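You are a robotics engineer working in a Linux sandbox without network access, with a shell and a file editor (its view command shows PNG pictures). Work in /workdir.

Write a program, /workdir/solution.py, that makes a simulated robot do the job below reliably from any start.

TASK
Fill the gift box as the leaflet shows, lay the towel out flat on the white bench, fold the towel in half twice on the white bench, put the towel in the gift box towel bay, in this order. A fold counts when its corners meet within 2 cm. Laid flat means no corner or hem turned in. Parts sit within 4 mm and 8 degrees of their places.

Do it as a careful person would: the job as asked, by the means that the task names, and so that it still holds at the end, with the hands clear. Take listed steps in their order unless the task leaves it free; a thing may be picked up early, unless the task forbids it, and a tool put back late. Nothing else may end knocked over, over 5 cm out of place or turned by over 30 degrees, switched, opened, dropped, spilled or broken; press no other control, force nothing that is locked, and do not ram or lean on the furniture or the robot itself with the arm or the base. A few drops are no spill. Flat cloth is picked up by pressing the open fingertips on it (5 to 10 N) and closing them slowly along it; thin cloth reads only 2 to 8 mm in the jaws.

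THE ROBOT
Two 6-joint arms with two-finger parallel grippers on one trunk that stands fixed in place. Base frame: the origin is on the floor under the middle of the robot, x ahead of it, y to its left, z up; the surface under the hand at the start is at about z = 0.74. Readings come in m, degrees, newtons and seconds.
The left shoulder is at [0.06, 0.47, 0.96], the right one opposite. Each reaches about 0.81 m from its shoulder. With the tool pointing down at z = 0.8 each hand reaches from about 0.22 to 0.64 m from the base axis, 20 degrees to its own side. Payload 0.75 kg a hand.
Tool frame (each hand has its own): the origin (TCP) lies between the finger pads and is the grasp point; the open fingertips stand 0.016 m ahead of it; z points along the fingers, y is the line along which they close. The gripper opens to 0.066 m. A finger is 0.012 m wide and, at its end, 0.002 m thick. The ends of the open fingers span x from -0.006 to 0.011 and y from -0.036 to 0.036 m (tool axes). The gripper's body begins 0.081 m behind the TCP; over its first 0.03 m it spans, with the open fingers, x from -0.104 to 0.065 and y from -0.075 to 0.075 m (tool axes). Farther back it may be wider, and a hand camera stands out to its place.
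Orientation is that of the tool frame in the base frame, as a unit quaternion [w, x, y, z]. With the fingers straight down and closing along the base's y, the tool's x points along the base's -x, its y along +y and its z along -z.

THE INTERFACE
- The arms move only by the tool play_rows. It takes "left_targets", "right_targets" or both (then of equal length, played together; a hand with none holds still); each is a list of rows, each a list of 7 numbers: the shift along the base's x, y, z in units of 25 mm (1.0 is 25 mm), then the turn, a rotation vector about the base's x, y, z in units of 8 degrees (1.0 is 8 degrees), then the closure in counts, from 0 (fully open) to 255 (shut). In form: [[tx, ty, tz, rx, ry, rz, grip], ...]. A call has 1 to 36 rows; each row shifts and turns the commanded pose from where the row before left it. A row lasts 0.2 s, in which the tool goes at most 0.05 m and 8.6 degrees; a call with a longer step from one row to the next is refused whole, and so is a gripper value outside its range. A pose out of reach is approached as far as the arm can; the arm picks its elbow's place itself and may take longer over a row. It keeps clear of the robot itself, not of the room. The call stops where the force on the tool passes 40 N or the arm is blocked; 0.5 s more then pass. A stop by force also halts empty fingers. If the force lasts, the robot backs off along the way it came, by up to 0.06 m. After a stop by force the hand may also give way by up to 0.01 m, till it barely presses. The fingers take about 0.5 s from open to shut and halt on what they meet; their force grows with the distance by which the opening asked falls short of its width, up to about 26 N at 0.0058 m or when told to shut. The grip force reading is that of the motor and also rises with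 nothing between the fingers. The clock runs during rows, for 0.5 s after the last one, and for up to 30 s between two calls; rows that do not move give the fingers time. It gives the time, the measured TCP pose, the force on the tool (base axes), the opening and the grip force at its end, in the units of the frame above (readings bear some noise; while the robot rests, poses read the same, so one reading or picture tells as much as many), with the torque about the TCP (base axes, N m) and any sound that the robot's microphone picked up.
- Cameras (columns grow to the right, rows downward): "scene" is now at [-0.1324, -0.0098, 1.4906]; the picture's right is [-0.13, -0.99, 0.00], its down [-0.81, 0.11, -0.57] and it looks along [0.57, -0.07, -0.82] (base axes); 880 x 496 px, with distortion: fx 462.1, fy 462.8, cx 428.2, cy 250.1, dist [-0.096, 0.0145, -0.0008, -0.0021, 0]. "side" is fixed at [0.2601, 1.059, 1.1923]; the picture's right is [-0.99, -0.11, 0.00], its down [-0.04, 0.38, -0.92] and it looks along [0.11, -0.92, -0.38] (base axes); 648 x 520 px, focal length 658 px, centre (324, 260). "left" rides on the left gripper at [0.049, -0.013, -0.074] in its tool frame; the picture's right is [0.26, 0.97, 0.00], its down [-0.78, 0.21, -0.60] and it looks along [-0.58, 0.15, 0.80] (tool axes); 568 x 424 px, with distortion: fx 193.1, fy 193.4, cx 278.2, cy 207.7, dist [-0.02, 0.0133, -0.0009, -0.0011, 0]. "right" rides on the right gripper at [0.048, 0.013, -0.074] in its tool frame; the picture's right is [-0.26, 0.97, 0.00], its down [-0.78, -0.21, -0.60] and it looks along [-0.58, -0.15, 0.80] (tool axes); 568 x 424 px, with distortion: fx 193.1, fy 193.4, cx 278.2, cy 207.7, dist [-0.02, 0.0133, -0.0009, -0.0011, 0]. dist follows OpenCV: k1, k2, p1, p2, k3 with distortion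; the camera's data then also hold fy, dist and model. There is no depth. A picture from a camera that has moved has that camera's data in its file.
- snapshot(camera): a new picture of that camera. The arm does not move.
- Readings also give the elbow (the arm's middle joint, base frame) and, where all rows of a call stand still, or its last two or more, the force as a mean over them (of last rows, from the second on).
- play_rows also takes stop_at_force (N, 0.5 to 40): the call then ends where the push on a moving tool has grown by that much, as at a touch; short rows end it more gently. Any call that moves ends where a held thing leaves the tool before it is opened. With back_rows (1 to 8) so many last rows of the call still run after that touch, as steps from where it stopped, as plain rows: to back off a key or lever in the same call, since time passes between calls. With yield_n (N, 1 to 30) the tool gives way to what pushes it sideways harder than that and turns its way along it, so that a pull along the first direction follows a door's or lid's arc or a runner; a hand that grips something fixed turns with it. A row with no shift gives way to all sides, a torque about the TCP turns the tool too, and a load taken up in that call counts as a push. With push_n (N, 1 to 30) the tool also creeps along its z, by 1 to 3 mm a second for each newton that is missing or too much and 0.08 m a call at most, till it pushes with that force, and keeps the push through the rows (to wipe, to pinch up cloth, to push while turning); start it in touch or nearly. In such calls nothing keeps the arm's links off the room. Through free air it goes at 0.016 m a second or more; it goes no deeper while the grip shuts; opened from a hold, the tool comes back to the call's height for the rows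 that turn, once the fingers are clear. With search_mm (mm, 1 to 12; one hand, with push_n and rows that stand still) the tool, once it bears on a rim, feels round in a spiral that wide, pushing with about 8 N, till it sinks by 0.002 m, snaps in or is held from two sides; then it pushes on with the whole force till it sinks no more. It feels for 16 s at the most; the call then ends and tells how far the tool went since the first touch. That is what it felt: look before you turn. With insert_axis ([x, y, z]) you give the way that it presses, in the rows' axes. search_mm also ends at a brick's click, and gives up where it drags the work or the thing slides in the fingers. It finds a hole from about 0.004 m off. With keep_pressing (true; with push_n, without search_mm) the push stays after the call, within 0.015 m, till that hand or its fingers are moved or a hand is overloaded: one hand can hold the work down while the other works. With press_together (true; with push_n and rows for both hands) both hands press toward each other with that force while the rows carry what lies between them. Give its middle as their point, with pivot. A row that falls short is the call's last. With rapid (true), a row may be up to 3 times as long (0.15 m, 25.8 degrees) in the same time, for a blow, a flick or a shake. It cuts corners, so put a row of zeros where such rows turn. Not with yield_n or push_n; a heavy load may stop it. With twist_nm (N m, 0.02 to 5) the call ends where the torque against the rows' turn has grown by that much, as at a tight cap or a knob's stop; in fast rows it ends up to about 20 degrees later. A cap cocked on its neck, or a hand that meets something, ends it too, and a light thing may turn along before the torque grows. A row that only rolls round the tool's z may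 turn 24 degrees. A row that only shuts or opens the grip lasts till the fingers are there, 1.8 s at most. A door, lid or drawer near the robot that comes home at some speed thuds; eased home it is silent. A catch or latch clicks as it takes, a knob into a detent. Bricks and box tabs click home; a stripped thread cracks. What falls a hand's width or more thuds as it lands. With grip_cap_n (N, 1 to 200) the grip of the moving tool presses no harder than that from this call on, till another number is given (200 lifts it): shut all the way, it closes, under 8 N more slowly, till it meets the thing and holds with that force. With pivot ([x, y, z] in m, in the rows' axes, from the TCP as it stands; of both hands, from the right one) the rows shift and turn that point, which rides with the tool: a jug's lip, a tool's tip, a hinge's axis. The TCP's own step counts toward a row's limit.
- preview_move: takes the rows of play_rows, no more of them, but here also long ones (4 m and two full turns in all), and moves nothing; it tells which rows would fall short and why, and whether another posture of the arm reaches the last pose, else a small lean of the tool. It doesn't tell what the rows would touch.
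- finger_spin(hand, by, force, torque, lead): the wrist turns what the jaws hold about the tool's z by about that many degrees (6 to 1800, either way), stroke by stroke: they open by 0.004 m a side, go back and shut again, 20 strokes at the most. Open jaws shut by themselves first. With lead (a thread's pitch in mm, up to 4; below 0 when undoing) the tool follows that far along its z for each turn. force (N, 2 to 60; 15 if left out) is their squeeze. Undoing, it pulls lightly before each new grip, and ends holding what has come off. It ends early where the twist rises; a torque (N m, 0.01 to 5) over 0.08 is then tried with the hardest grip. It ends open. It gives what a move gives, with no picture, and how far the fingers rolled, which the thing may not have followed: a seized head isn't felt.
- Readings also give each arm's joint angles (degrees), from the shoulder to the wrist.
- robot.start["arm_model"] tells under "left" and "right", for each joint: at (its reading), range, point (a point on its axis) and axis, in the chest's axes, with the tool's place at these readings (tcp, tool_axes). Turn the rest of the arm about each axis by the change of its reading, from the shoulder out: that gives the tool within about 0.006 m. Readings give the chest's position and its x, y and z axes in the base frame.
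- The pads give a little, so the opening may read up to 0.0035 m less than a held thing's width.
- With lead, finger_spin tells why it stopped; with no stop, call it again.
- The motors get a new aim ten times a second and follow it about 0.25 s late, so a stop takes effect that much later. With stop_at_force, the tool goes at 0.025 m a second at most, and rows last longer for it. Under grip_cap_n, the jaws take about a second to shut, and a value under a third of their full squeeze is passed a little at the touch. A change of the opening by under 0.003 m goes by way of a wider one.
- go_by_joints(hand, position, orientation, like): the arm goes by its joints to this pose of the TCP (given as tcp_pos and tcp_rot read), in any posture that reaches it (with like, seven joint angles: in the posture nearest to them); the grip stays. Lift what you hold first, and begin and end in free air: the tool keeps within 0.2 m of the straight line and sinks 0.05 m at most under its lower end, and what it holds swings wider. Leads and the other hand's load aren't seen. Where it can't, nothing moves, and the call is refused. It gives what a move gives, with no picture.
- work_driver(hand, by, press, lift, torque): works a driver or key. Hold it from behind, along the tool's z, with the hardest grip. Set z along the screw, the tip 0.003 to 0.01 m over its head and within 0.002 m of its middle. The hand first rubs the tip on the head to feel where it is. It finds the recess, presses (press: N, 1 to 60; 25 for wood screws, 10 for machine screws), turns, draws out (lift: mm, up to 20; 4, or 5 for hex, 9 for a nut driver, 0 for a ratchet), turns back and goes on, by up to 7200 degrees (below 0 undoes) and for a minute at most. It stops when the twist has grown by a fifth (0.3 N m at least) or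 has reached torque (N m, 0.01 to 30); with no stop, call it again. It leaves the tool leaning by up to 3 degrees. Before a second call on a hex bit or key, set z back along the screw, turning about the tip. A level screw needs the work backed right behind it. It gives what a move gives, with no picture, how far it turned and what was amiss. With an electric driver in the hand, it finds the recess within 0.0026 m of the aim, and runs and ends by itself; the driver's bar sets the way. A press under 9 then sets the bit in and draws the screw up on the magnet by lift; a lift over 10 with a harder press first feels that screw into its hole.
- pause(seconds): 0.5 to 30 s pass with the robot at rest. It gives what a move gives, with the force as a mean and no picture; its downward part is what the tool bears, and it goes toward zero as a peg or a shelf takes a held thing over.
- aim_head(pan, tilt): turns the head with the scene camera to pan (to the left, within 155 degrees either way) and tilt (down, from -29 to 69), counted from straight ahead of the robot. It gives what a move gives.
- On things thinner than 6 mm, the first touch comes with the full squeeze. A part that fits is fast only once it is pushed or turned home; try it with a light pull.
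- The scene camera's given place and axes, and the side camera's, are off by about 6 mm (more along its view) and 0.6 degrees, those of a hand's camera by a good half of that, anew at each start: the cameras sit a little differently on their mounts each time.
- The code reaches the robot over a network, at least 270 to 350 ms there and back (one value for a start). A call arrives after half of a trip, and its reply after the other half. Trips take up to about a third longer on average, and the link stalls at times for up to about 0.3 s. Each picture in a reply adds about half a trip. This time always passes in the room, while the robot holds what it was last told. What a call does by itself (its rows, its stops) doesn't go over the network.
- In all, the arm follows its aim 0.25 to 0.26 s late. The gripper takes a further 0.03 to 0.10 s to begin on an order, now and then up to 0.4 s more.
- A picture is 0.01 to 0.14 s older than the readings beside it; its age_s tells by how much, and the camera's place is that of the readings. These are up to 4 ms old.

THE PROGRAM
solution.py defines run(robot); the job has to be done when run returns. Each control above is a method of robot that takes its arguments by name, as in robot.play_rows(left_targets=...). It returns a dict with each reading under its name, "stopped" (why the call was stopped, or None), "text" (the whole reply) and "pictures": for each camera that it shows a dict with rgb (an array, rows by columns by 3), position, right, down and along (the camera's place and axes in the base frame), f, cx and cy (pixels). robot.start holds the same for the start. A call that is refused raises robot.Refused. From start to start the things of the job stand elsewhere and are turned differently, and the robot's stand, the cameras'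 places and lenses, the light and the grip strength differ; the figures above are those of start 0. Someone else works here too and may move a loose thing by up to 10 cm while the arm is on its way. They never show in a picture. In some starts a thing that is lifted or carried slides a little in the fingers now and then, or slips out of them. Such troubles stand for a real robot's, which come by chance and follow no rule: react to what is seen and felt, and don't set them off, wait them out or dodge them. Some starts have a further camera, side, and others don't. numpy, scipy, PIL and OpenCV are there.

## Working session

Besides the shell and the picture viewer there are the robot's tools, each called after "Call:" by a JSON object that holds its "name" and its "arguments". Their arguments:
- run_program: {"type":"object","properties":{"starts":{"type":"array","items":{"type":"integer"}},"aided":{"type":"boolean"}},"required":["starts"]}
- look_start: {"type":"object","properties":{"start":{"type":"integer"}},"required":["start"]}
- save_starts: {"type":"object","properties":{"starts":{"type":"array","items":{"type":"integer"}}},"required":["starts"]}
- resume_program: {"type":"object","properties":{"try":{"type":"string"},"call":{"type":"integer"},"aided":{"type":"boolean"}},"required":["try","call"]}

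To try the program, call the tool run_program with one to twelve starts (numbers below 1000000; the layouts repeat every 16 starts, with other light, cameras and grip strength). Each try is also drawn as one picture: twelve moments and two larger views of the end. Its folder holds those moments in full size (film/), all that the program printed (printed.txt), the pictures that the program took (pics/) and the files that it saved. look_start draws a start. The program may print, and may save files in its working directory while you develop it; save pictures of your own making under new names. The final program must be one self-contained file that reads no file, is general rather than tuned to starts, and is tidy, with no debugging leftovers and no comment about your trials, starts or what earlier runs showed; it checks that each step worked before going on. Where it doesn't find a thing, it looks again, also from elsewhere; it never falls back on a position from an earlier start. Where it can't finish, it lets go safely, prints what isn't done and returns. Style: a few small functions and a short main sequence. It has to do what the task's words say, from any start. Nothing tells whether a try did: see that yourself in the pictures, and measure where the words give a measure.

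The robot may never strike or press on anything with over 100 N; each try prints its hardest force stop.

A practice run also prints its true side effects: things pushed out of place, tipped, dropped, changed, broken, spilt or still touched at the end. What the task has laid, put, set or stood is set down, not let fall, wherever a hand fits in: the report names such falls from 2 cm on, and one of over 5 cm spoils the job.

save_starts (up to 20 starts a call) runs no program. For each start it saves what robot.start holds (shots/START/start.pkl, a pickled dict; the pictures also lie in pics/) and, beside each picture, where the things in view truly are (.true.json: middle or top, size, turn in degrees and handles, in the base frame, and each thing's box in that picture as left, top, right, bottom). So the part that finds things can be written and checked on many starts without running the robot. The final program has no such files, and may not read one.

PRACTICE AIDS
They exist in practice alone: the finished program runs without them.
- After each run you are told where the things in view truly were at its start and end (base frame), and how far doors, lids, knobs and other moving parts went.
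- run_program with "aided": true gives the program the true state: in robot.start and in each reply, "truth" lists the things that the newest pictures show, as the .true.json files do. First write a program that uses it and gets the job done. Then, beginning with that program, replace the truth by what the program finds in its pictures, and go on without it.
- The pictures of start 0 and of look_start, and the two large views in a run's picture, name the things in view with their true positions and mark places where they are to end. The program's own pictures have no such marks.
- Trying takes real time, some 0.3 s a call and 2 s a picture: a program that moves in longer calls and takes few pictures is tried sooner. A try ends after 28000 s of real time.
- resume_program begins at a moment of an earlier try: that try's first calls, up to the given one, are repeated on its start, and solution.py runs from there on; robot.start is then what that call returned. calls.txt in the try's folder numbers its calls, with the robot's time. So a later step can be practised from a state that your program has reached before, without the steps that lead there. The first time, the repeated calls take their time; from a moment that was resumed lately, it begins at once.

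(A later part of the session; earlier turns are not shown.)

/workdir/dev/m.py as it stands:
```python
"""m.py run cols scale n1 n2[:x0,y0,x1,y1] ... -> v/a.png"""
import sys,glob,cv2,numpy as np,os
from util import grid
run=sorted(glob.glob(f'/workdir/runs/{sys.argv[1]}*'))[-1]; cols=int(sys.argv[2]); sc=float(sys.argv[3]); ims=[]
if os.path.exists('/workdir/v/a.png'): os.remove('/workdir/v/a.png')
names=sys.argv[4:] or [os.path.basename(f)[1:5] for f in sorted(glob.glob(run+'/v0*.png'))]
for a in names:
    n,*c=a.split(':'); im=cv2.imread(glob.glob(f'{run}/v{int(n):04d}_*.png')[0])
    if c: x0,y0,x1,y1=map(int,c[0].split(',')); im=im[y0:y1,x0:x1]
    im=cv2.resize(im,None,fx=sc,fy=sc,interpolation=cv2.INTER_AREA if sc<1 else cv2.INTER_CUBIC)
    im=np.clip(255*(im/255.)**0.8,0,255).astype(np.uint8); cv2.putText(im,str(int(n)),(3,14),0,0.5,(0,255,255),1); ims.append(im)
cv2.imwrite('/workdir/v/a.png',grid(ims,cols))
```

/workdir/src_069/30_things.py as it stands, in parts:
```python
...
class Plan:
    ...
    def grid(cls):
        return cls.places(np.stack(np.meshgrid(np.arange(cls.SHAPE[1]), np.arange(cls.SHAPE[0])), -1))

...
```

```bash
cd /workdir; sed -n '/checkpoint done0_303/,/checkpoint done0_325/p' runs/070_start44/printed.txt | cut -c1-170; echo; tail -22 runs/070_start38/printed.txt | cut -c1-200 | head -20; echo; grep -n "ear \|took\|heap \|checkpoint crown\|checkpoint diag" runs/070_start33/printed.txt | cut -c1-150 | sed -n 1,62p; cd dev; python3 m.py 070_start44 3 1.0 $(ls ../runs/070_start44 | grep "^v03[01]" | cut -c2-5 | sed -n '/0304/,$p' | head -6)
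```

```text
== checkpoint done0_303 call 303 t=487.5 real=592
STEP spread_towel
   [304 scene]
   [305 scene]
   [307 left]
   [309 scene]
   [311 left]
   [313 scene]
   [315 left]
   [317 scene]
   [319 left]
   [321 scene]
   [323 left]
spread towel: the towel could not be taken hold of
 323
   [325 scene]
== checkpoint done0_325 call 325 t=551.9 real=664

   [383 right]
  silhouette 52.1
  sought [ 0.433 -0.143] None {'name': 'bath salt jar', 'centre': [0.418, -0.098, 0.766], 'size': [0.042, 0.042, 0.052], 'yaw': 12.0, 'tilt': 0, 'foot_top_z': [0.74, 0.792]}
   [385 right]
   [387 right]
  sought [ 0.401 -0.282] None {'name': 'bath salt jar', 'centre': [0.418, -0.098, 0.766], 'size': [0.042, 0.042, 0.052], 'yaw': 12.0, 'tilt': 0, 'foot_top_z': [0.74, 0.792]}
pack part: the bath salt jar is not to be seen
 387
   [389 scene]
Traceback (most recent call last):
  File "solution.py", line 2307, in run
    try: experiment(robot, bench, extra)
  File "solution.py", line 2334, in experiment
    robot.call("aim_head", **HEAD); fill_box(robot, bench)
  File "solution.py", line 2209, in fill_box
    insist(pack_part, robot, bench, kind)
  File "solution.py", line 2201, in insist
    raise Trouble(f"gave up on the step '{step.__name__.replace('_', ' ')}'")
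<run_path>.Trouble: gave up on the step 'pack part'
end t=676.9 real=762

289:  heap left [0.435 0.216 0.764] 0.01
303:  heap left [0.392 0.133 0.764] 0.0136
315:  took 0.0022 0.29 30 [ 65.5  18.4 110.5  57.6 -56.9 -43.8] 0.0118
326:  took 0.0024 0.437 30 [ 65.2  18.4 124.1  50.3 -67.1 -25.9] 0.0022
327:== checkpoint diag call 340 t=586.9 real=843
328:== checkpoint crown call 343 t=598.2 real=875
330:  ear left [0.321 0.279 0.742] -65 0.51 0.001 corner 1 off [-41. -14.  -1.] (z [0.775 0.743 0.763 0.743])
331:  ear right [0.335 0.098 0.742] 67 0.38 0.1 corner 3 off [-55.  45.  -1.] (z [0.775 0.743 0.763 0.743])
332:== checkpoint crown call 347 t=611.3 real=920
334:  ear left [0.332 0.265 0.742] -66 0.79 -0.002 corner 1 off [-45. -32.  -1.] (z [0.776 0.743 0.761 0.743])
335:  ear right [0.34  0.114 0.742] 66 0.34 0.099 corner 3 off [-67.  58.  -1.] (z [0.776 0.743 0.761 0.743])
336:== checkpoint crown call 351 t=624.5 real=962
338:  ear left [0.334 0.266 0.742] -69 0.69 0.001 corner 1 off [-43. -33.  -1.] (z [0.777 0.743 0.763 0.743])
339:  ear right [0.336 0.11  0.742] 66 0.31 0.1 corner 3 off [-67.  55.  -1.] (z [0.777 0.743 0.763 0.743])
354:  heap left [0.47  0.376 0.764] 0.007
365:  took 0.002 0.412 30 [ 59.5  26.6 100.8  57.3 -54.8 -44.5] 0.0068
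376:  took 0.0024 0.434 30 [ 61.8  19.4 120.8  50.9 -65.9 -27. ] 0.0018
377:== checkpoint diag call 393 t=720.7 real=1216
378:== checkpoint crown call 396 t=732.0 real=1247
380:  ear left [0.313 0.242 0.742] -62 0.69 0.001 corner 1 off [-44. -55.  -1.] (z [0.758 0.743 0.761 0.743])
381:  ear right [0.328 0.064 0.742] 67 0.52 0.1 corner 3 off [-25.  15.  -1.] (z [0.758 0.743 0.761 0.743])
382:== checkpoint crown call 400 t=745.2 real=1295
384:  ear left [0.307 0.258 0.742] -65 0.72 0.002 corner 1 off [-45. -34.  -1.] (z [0.757 0.743 0.761 0.743])
385:  ear right [0.312 0.062 0.742] 68 0.3 0.1 corner 3 off [-34.  10.  -1.] (z [0.757 0.743 0.761 0.743])
386:== checkpoint crown call 404 t=758.7 real=1345
388:  ear left [0.309 0.255 0.742] -65 0.78 -0.001 corner 1 off [-44. -39.  -1.] (z [0.758 0.743 0.761 0.743])
389:  ear right [0.312 0.056 0.742] 71 0.51 0.1 corner 3 off [-28.   4.  -1.] (z [0.758 0.743 0.761 0.743])
404:  heap left [0.46  0.381 0.764] 0.005
415:  took 0.0024 0.421 30 [ 63.5  36.3  87.3  58.6 -52.2 -47.4] 0.005
426:  took 0.0026 0.452 -30 [ 27.6  24.8 115.9 -52.9 -65.3  33. ] 0.0024
427:== checkpoint diag call 446 t=855.0 real=1610
428:== checkpoint crown call 449 t=866.4 real=1643
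430:  ear left [0.327 0.253 0.742] -65 0.74 -0.001 corner 1 off [-49. -37.  -1.] (z [0.768 0.743 0.759 0.743])
431:  ear right [0.325 0.055 0.742] 73 0.31 0.099 corner 3 off [-32.  -1.  -1.] (z [0.768 0.743 0.759 0.743])
432:== checkpoint crown call 453 t=879.5 real=1682
434:  ear left [0.328 0.256 0.742] -68 0.73 0.002 corner 1 off [-46. -33.  -1.] (z [0.769 0.743 0.759 0.744])
435:  ear right [0.327 0.071 0.742] 72 0.31 0.081 corner 3 off [-43.  16.  -2.] (z [0.769 0.743 0.759 0.744])
436:== checkpoint crown call 457 t=892.7 real=1731
438:  ear left [0.329 0.248 0.742] -65 0.7 -0.001 corner 1 off [-49. -40.  -1.] (z [0.769 0.743 0.759 0.745])
439:  ear right [0.33  0.067 0.742] 76 0.41 0.015 corner 3 off [-39.  13.  -3.] (z [0.769 0.743 0.759 0.745])
453:  heap left [0.462 0.368 0.764] 0.0084
464:  took 0.0024 0.382 -30 [ 35.7  29.8  88.7 -58.8 -49.3  47.6] 0.0082
475:  took 0.0022 0.447 30 [ 63.2  21.1 122.5  49.9 -68.1 -24.2] 0.0024
476:== checkpoint diag call 498 t=988.4 real=2112
477:== checkpoint crown call 501 t=999.7 real=2178
479:  ear left [0.351 0.347 0.742] -81 0.92 0.0 corner 1 off [-40.  36.  -1.] (z [0.781 0.743 0.757 0.744])
480:  ear right [0.344 0.091 0.742] 63 0.21 0.098 corner 3 off [-48.  31.  -2.] (z [0.781 0.743 0.757 0.744])
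481:== checkpoint crown call 505 t=1012.9 real=2249
483:  ear left [0.347 0.259 0.742] -71 0.77 0.001 corner 1 off [-44. -54.  -1.] (z [0.783 0.743 0.757 0.743])
484:  ear right [0.335 0.111 0.742] 63 0.23 0.1 corner 3 off [-63.  51.  -1.] (z [0.783 0.743 0.757 0.743])
485:== checkpoint crown call 509 t=1026.1 real=2330
487:  ear left [0.334 0.268 0.742] -69 0.72 -0.002 corner 1 off [-43. -38.  -1.] (z [0.785 0.743 0.758 0.743])
488:  ear right [0.329 0.106 0.742] 67 0.44 0.1 corner 3 off [-63.  53.  -1.] (z [0.785 0.743 0.758 0.743])
502:  heap left [0.467 0.368 0.764] 0.0088
513:  took 0.0022 0.382 30 [ 57.9  22.2 100.   60.6 -52.2 -49.9] 0.0086
524:  took 0.0024 0.455 30 [ 57.6  25.8 113.2  50.  -63.7 -27.8] 0.0022
525:== checkpoint diag call 550 t=1121.4 real=2808
526:== checkpoint crown call 553 t=1132.8 real=2860
528:  ear left [0.333 0.349 0.742] -87 0.69 0.0 corner 1 off [-28.  37.  -2.] (z [0.773 0.744 0.752 0.744])
529:  ear right [0.331 0.089 0.742] 66 0.39 0.098 corner 3 off [-44.  28.  -2.] (z [0.773 0.744 0.752 0.744])
530:== checkpoint crown call 557 t=1145.9 real=2910
532:  ear left [0.332 0.246 0.742] -70 0.73 -0.0 corner 1 off [-52. -64.  -1.] (z [0.774 0.743 0.753 0.743])
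```

View /workdir/v/a.png

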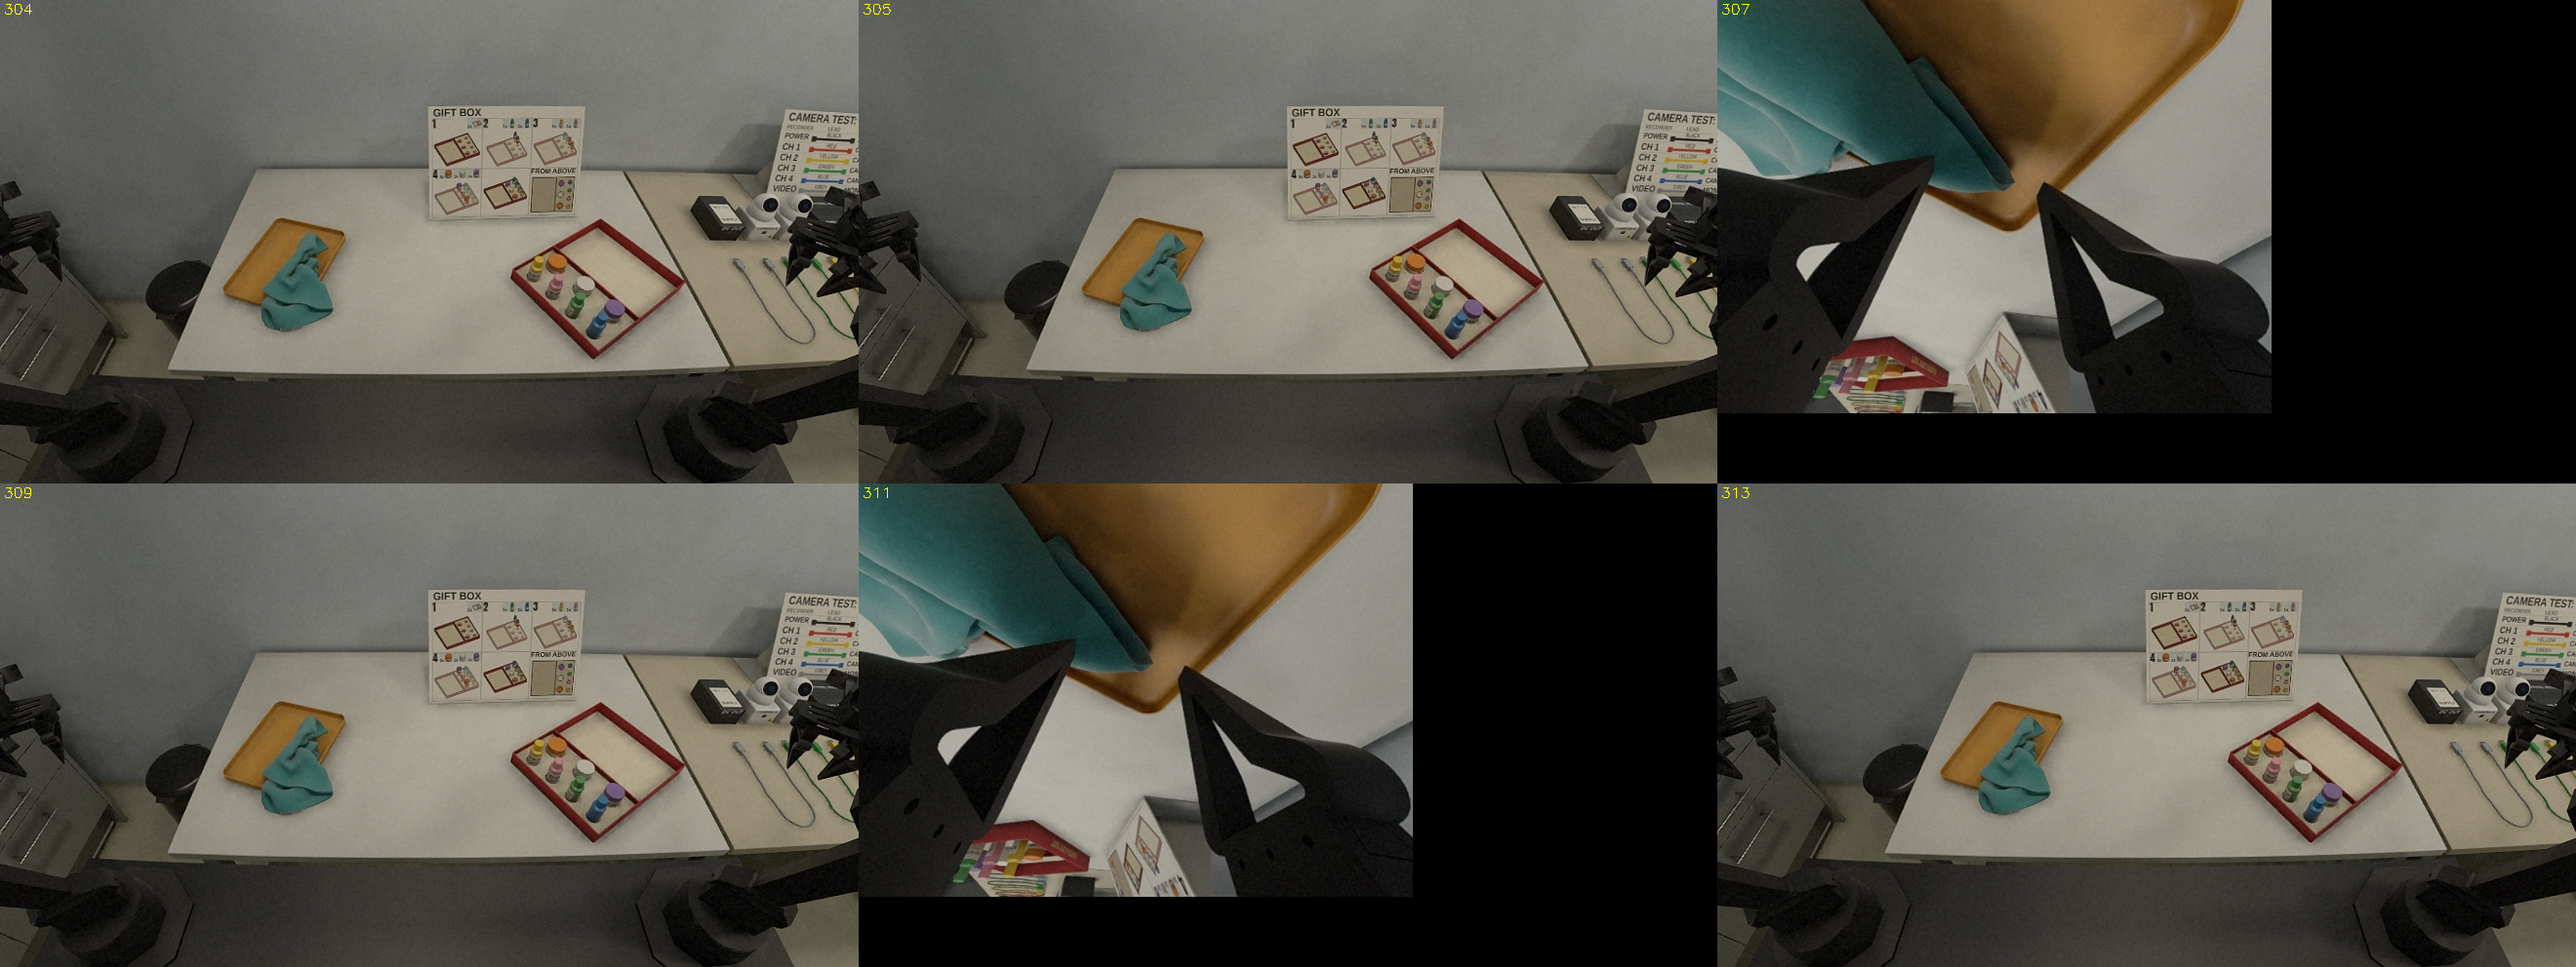

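```bash
cd /workdir/dev; python3 m.py 070_start33 3 1.6 344:200,200,600,420 352:200,200,600,420 397:200,200,600,420 450:200,200,600,420 502:200,200,600,420 554:200,200,600,420; cp ../v/a.png ../v/b.png; sed -n '/call 314 stopped/,$p' ../runs/070_start38/printed.txt | cut -c1-160 | head -48; python3 m.py 070_start38 3 0.9 $(ls ../runs/070_start38 | grep "^v03[123]" | cut -c2-5 | awk '$1>315' | head -6)
```

```text
   [call 314 stopped: stopped in row 8 (right hand): the held thing left the tool; the commanded pose is now the ]
pack part: the move was stopped (stopped in row 8 (right hand): the held thing left the tool; the commanded pose is now the measured one)
 314
While freeing the hands: the bath salt jar is not in the fingers
   [317 scene]
   [319 right]
   [321 right]
  silhouette 44.7
  sought [ 0.422 -0.1  ] None {'name': 'bath salt jar', 'centre': [0.418, -0.098, 0.766], 'size': [0.042, 0.042, 0.052], 'yaw': 12.0, 'tilt': 0, 'foot_top_z': [
   [323 right]
   [325 right]
  silhouette 41.0
  sought [ 0.383 -0.093] None {'name': 'bath salt jar', 'centre': [0.418, -0.098, 0.766], 'size': [0.042, 0.042, 0.052], 'yaw': 12.0, 'tilt': 0, 'foot_top_z': [
   [327 right]
   [329 right]
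  silhouette 52.3
  sought [ 0.433 -0.143] None {'name': 'bath salt jar', 'centre': [0.418, -0.098, 0.766], 'size': [0.042, 0.042, 0.052], 'yaw': 12.0, 'tilt': 0, 'foot_top_z': [
   [331 right]
   [333 right]
  sought [ 0.401 -0.282] None {'name': 'bath salt jar', 'centre': [0.418, -0.098, 0.766], 'size': [0.042, 0.042, 0.052], 'yaw': 12.0, 'tilt': 0, 'foot_top_z': [
pack part: the bath salt jar is not to be seen
 333
   [335 scene]
   [337 right]
   [339 right]
  silhouette 46.4
  sought [ 0.425 -0.1  ] None {'name': 'bath salt jar', 'centre': [0.418, -0.098, 0.766], 'size': [0.042, 0.042, 0.052], 'yaw': 12.0, 'tilt': 0, 'foot_top_z': [
   [341 right]
   [343 right]
  silhouette 42.1
  sought [ 0.385 -0.093] None {'name': 'bath salt jar', 'centre': [0.418, -0.098, 0.766], 'size': [0.042, 0.042, 0.052], 'yaw': 12.0, 'tilt': 0, 'foot_top_z': [
   [345 right]
   [347 right]
  silhouette 52.1
  sought [ 0.433 -0.143] None {'name': 'bath salt jar', 'centre': [0.418, -0.098, 0.766], 'size': [0.042, 0.042, 0.052], 'yaw': 12.0, 'tilt': 0, 'foot_top_z': [
   [349 right]
   [351 right]
  sought [ 0.401 -0.282] None {'name': 'bath salt jar', 'centre': [0.418, -0.098, 0.766], 'size': [0.042, 0.042, 0.052], 'yaw': 12.0, 'tilt': 0, 'foot_top_z': [
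pack part: the bath salt jar is not to be seen
 351
   [353 scene]
   [355 right]
   [357 right]
  silhouette 46.5
  sought [ 0.425 -0.1  ] None {'name': 'bath salt jar', 'centre': [0.418, -0.098, 0.766], 'size': [0.042, 0.042, 0.052], 'yaw': 12.0, 'tilt': 0, 'foot_top_z': [
   [359 right]
   [361 right]
  silhouette 42.2
```

View /workdir/v/b.png

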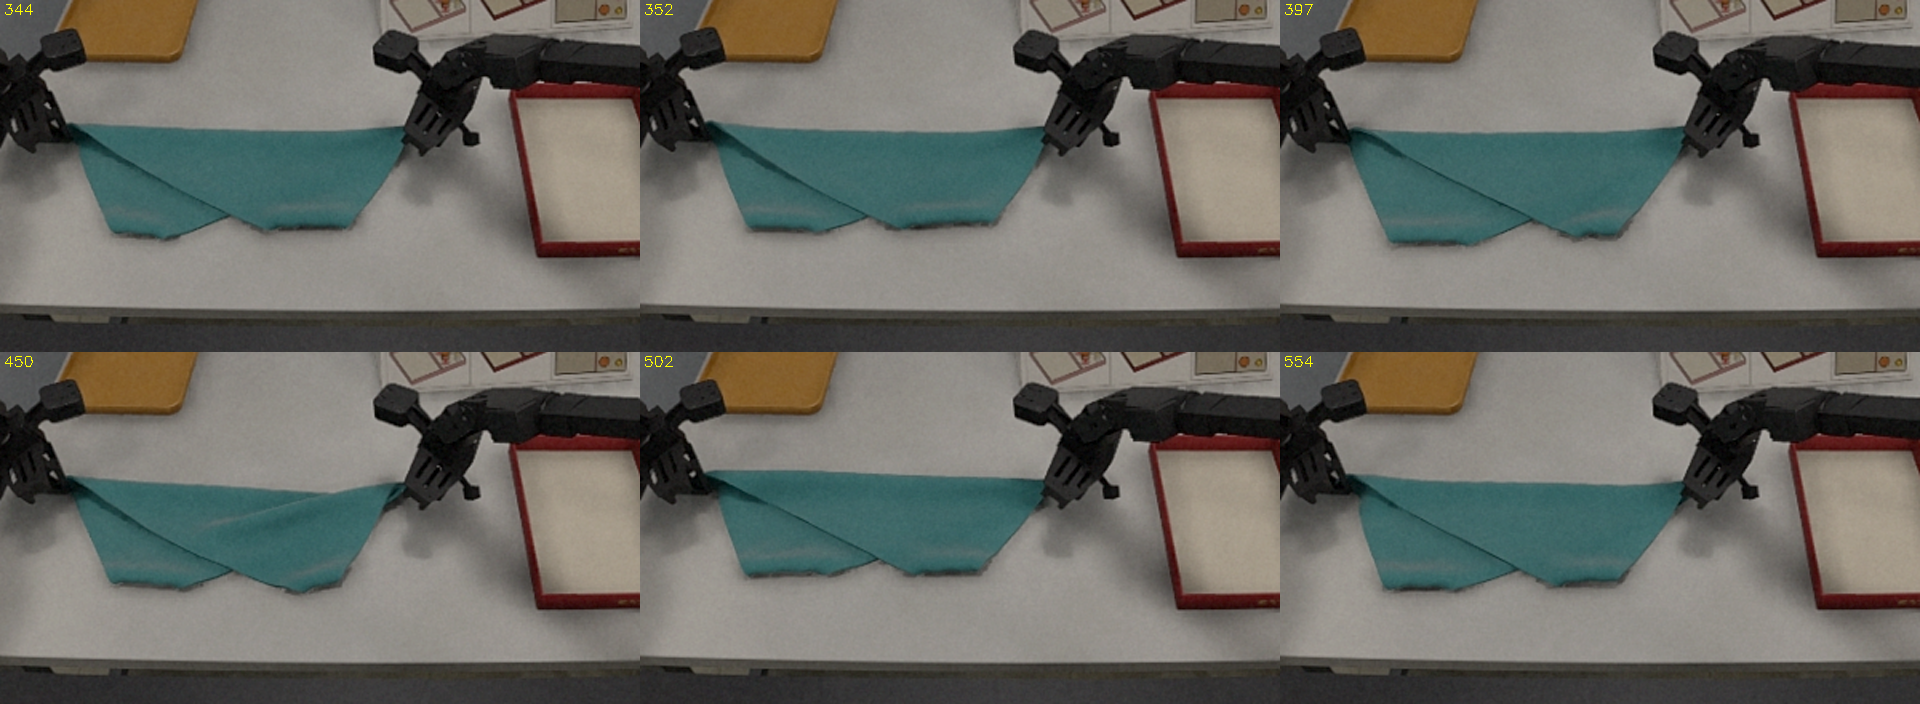

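View /workdir/v/a.png

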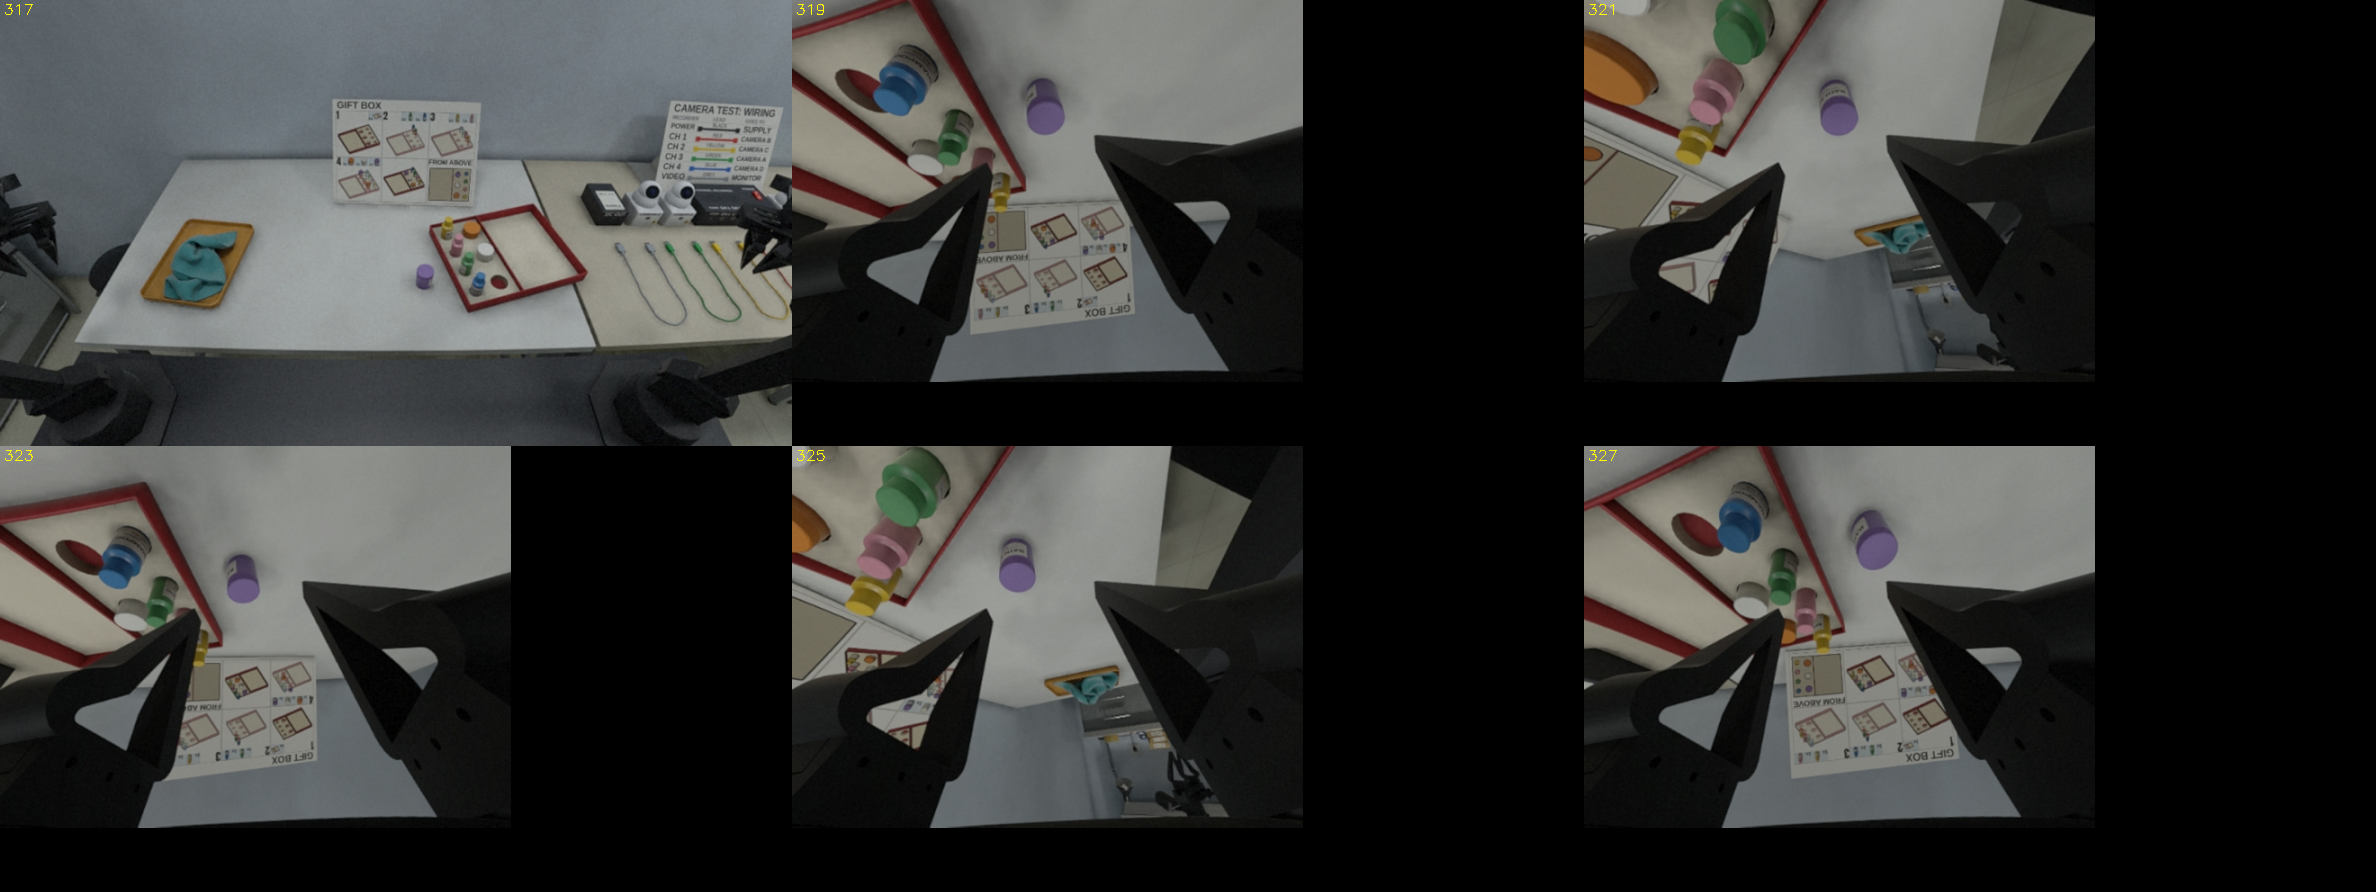

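```bash
cd /workdir/dev; python3 - <<'E'
from lib import *
ims=[]
for run,ns in (('070_start34',(332,406,477)),('070_start35',(553,607,676)),('070_start42',(324,378,414,472,528,543))):
    for n in ns:
        im=cv2.imread(f'/workdir/runs/{run}/v{n:04d}_scene.png')[200:420,170:570]; im=cv2.resize(im,None,fx=1.5,fy=1.5,interpolation=cv2.INTER_CUBIC)
        im=np.clip(255*(im/255.)**0.8,0,255).astype(np.uint8); cv2.putText(im,f'{run[-2:]} {n}',(3,14),0,0.5,(0,255,255),1); ims.append(im)
cv2.imwrite('/workdir/v/a.png',grid(ims,3))
E
cd ..; for s in 34 35 42; do echo == $s; sed -n '/checkpoint p7/,$p' runs/070_start$s/printed.txt | grep "ear \|took\|  corners\|scoop\|STEP\|towel:\|wise:\|stopped" | cut -c1-135 | sed 's/ corner . off.*//; s/  corners \[\[.*\]\] /  C /; s/\(took [0-9.]* [0-9.]*\) .*\] /\1 /' | tr '\n' '|' | sed 's/STEP/\nSTEP/g; s/  */ /g'; echo; done
```

```text
== 34

STEP spread_towel| C [0.0, 0.0, 0.0, 0.0] 254 [-18. -0. 0. -12.]| took 0.0023 0.456 0.0023| took 0.0027 0.432 0.0023| ear left [0.356 0.299 0.742] -54 1.0 -0.003| ear right [0.347 0.095 0.742] 50 1.0 0.001| ear left [0.347 0.304 0.742] -59 1.0 -0.01| ear right [0.33 0.09 0.742] 51 1.0 0.006| ear left [0.348 0.305 0.742] -59 0.99 -0.011| ear right [0.328 0.084 0.742] 54 1.0 0.019|spread towel: the towel's upper corner is not to be seen|
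STEP spread_towel| C [0.0, 1.0, 0.0, 0.0] 3882 [ -4. -14. -32. -38.]| took 0.0 0.407 0.0061| took 0.0027 0.402 0.0061| took 0.0034 0.441 0.0025| ear left [0.37 0.308 0.742] -62 1.0 -0.019| ear right [0.323 0.087 0.742] 50 1.0 0.016| ear left [0.357 0.302 0.742] -60 1.0 -0.012| ear right [0.303 0.069 0.742] 54 1.0 0.085| scoop [('right', 0.0023)]| C [0.32, 1.0, 0.99, 1.0] 69 [ 6. 6. -24. -37.]|
STEP spread_towel| C [0.32, 1.0, 0.99, 1.0] 72 [ 6. 6. -24. -37.]| took 0.0 0.421 0.004| took 0.0034 0.414 0.004| took 0.0036 0.447 0.0034| ear left [0.339 0.334 0.742] -68 1.0 -0.001| ear right [0.3 0.033 0.742] 65 1.0 0.056| scoop [('right', 0.0025)]| C [1.0, 1.0, 1.0, 0.92] 0 [ 8. -1. 11. -11.]|
STEP fold_lengthwise|fold lengthwise: the towel lies out of the left arm's reach| C [1.0, 1.0, 1.0, 0.91] 0 [ 8. -1. 10. -11.]|
STEP fold_lengthwise| scoop [('left', 0.0025), ('right', 0.0025)]| C [1.0, 1.0, 1.0, 1.0] 0 [8. 3. 8. 3.]|
STEP fold_across| scoop [('left', 0.0047)]| C [1.0, 1.0, 0.99, 0.96] 0 [ 11. 20. -12. 19.]|
STEP stow_towel| scoop [('right', 0.0126)]| C [1.0, 1.0, 1.0, 1.0] 0 [ 2. -2. 7. 3.]|
== 35

STEP spread_towel| C [0.0, 0.0, 0.0, 0.0] 99 [-0. -0. -0. 0.]|spread towel: the towel slipped out of the fingers|
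STEP spread_towel| C [0.0, 0.0, 0.0, 0.0] 103 [-0. -0. -0. 0.]|spread towel: the towel slipped out of the fingers|
STEP spread_towel| C [0.0, 0.0, 0.0, 0.0] 111 [-0. -0. -0. 0.]| took 0.0018 0.188 0.0118| took 0.0025 0.449 0.0018| ear left [0.38 0.298 0.742] -57 1.0 -0.003| ear right [0.348 0.039 0.742] 62 1.0 0.053| scoop [('right', 0.0022)]| C [1.0, 1.0, 1.0, 0.43] 32 [ 9. 5. -0. -38.]|
STEP spread_towel| C [1.0, 1.0, 1.0, 0.43] 34 [ 9. 5. -0. -38.]| took 0.0024 0.428 0.004| took 0.0021 0.44 0.0019| ear left [0.384 0.327 0.742] -76 0.71 -0.001| ear right [0.312 0.063 0.742] 56 1.0 -0.001| scoop [('right', 0.0024)]| C [1.0, 1.0, 0.0, 0.0] 4285 [ 18. -14. -16. -9.]|
STEP spread_towel| C [1.0, 1.0, 0.0, 0.0] 4244 [ 18. -14. -16. -9.]| took 0.0034 0.413 0.0063| took 0.0025 0.427 0.0034| took 0.0013 0.446 0.0025| ear left [0.336 0.305 0.742] -61 0.99 0.1| ear right [0.352 0.021 0.742] 69 0.97 -0.002| scoop [('left', 0.0027)]| C [1.0, 1.0, 1.0, 1.0] 0 [ 8. 5. -1. 8.]|
STEP fold_lengthwise| File "solution.py", line 1566, in scoop| stopped = count > 1 and self.play(plans, **options)| stopped = self.call("play_rows", **{arm.hand + "_targets": table for arm, table in batch.items()}, **options)|
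== 42

STEP spread_towel| C [0.0, 0.0, 0.0, 0.0] 388 [-25. -0. 0. -0.]| took 0.0023 0.242 0.0122| took 0.003 0.431 0.0023| ear left [0.319 0.294 0.742] -58 1.0 -0.002| ear right [0.344 0.089 0.742] 70 0.54 0.088| ear left [0.314 0.294 0.742] -57 1.0 -0.0| ear right [0.348 0.113 0.742] 67 0.34 0.098| ear left [0.314 0.294 0.742] -56 1.0 0.002| ear right [ 0.364 -0.005 0.742] 89 0.62 0.003| scoop [('left', 0.0027)]| C [1.0, 1.0, 0.0, 0.0] 4887 [ 19. -5. -16. -20.]|
STEP spread_towel| C [1.0, 1.0, 0.0, 0.0] 4921 [ 19. -5. -16. -20.]| took 0.0025 0.409 0.0068| took 0.0023 0.45 0.0025| ear left [0.306 0.293 0.742] -59 1.0 0.015| ear right [0.342 0.043 0.742] 70 1.0 0.098| scoop [('right', 0.0025)]| C [1.0, 1.0, 1.0, 1.0] 0 [10. 9. -4. 4.]|
STEP fold_lengthwise| scoop [('left', 0.0027), ('right', 0.0027)]| C [1.0, 1.0, 1.0, 1.0] 0 [11. 11. 6. 8.]|
STEP fold_across| scoop [('left', 0.004)]| C [1.0, 1.0, 1.0, 0.88] 301 [20. 10. -7. 36.]|
STEP spread_towel| C [1.0, 0.0, 0.0, 0.98] 4622 [ 6. -21. -21. 9.]| took 0.0021 0.351 0.0046| took 0.0025 0.455 0.0021| ear left [0.284 0.3 0.742] -59 1.0 -0.009| ear right [0.363 0.101 0.742] 87 0.61 0.001| scoop [('left', 0.0021)]| C [0.99, 1.0, 0.0, 0.0] 4723 [ 25. -3. -16. -19.]|
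STEP spread_towel| C [0.99, 1.0, 0.0, 0.0] 4721 [ 24. -2. -16. -19.]| took 0.0021 0.415 0.008| took 0.0019 0.448 0.0021| ear left [0.355 0.31 0.742] -60 1.0 -0.008| ear right [0.304 0.071 0.742] 55 1.0 0.074| scoop [('right', 0.0025)]| C [1.0, 1.0, 1.0, 1.0] 77 [ 13. 14. -9. -17.]|
STEP spread_towel| C [1.0, 1.0, 1.0, 1.0] 78 [ 13. 13. -7. -17.]| scoop [('right', 0.0046), ('left', 0.0027)]| C [1.0, 1.0, 1.0, 1.0] 0 [10. 10. 7. 5.]|
STEP fold_lengthwise| scoop [('left', 0.0027), ('right', 0.0025)]| C [1.0, 1.0, 1.0, 1.0] 0 [13. 6. 5. 8.]|
STEP fold_across| File "solution.py", line 1566, in scoop| stopped = count > 1 and self.play(plans, **options)| stopped = self.call("play_rows", **{arm.hand + "_targets": table for arm, table in batch.items()}, **options)|
```

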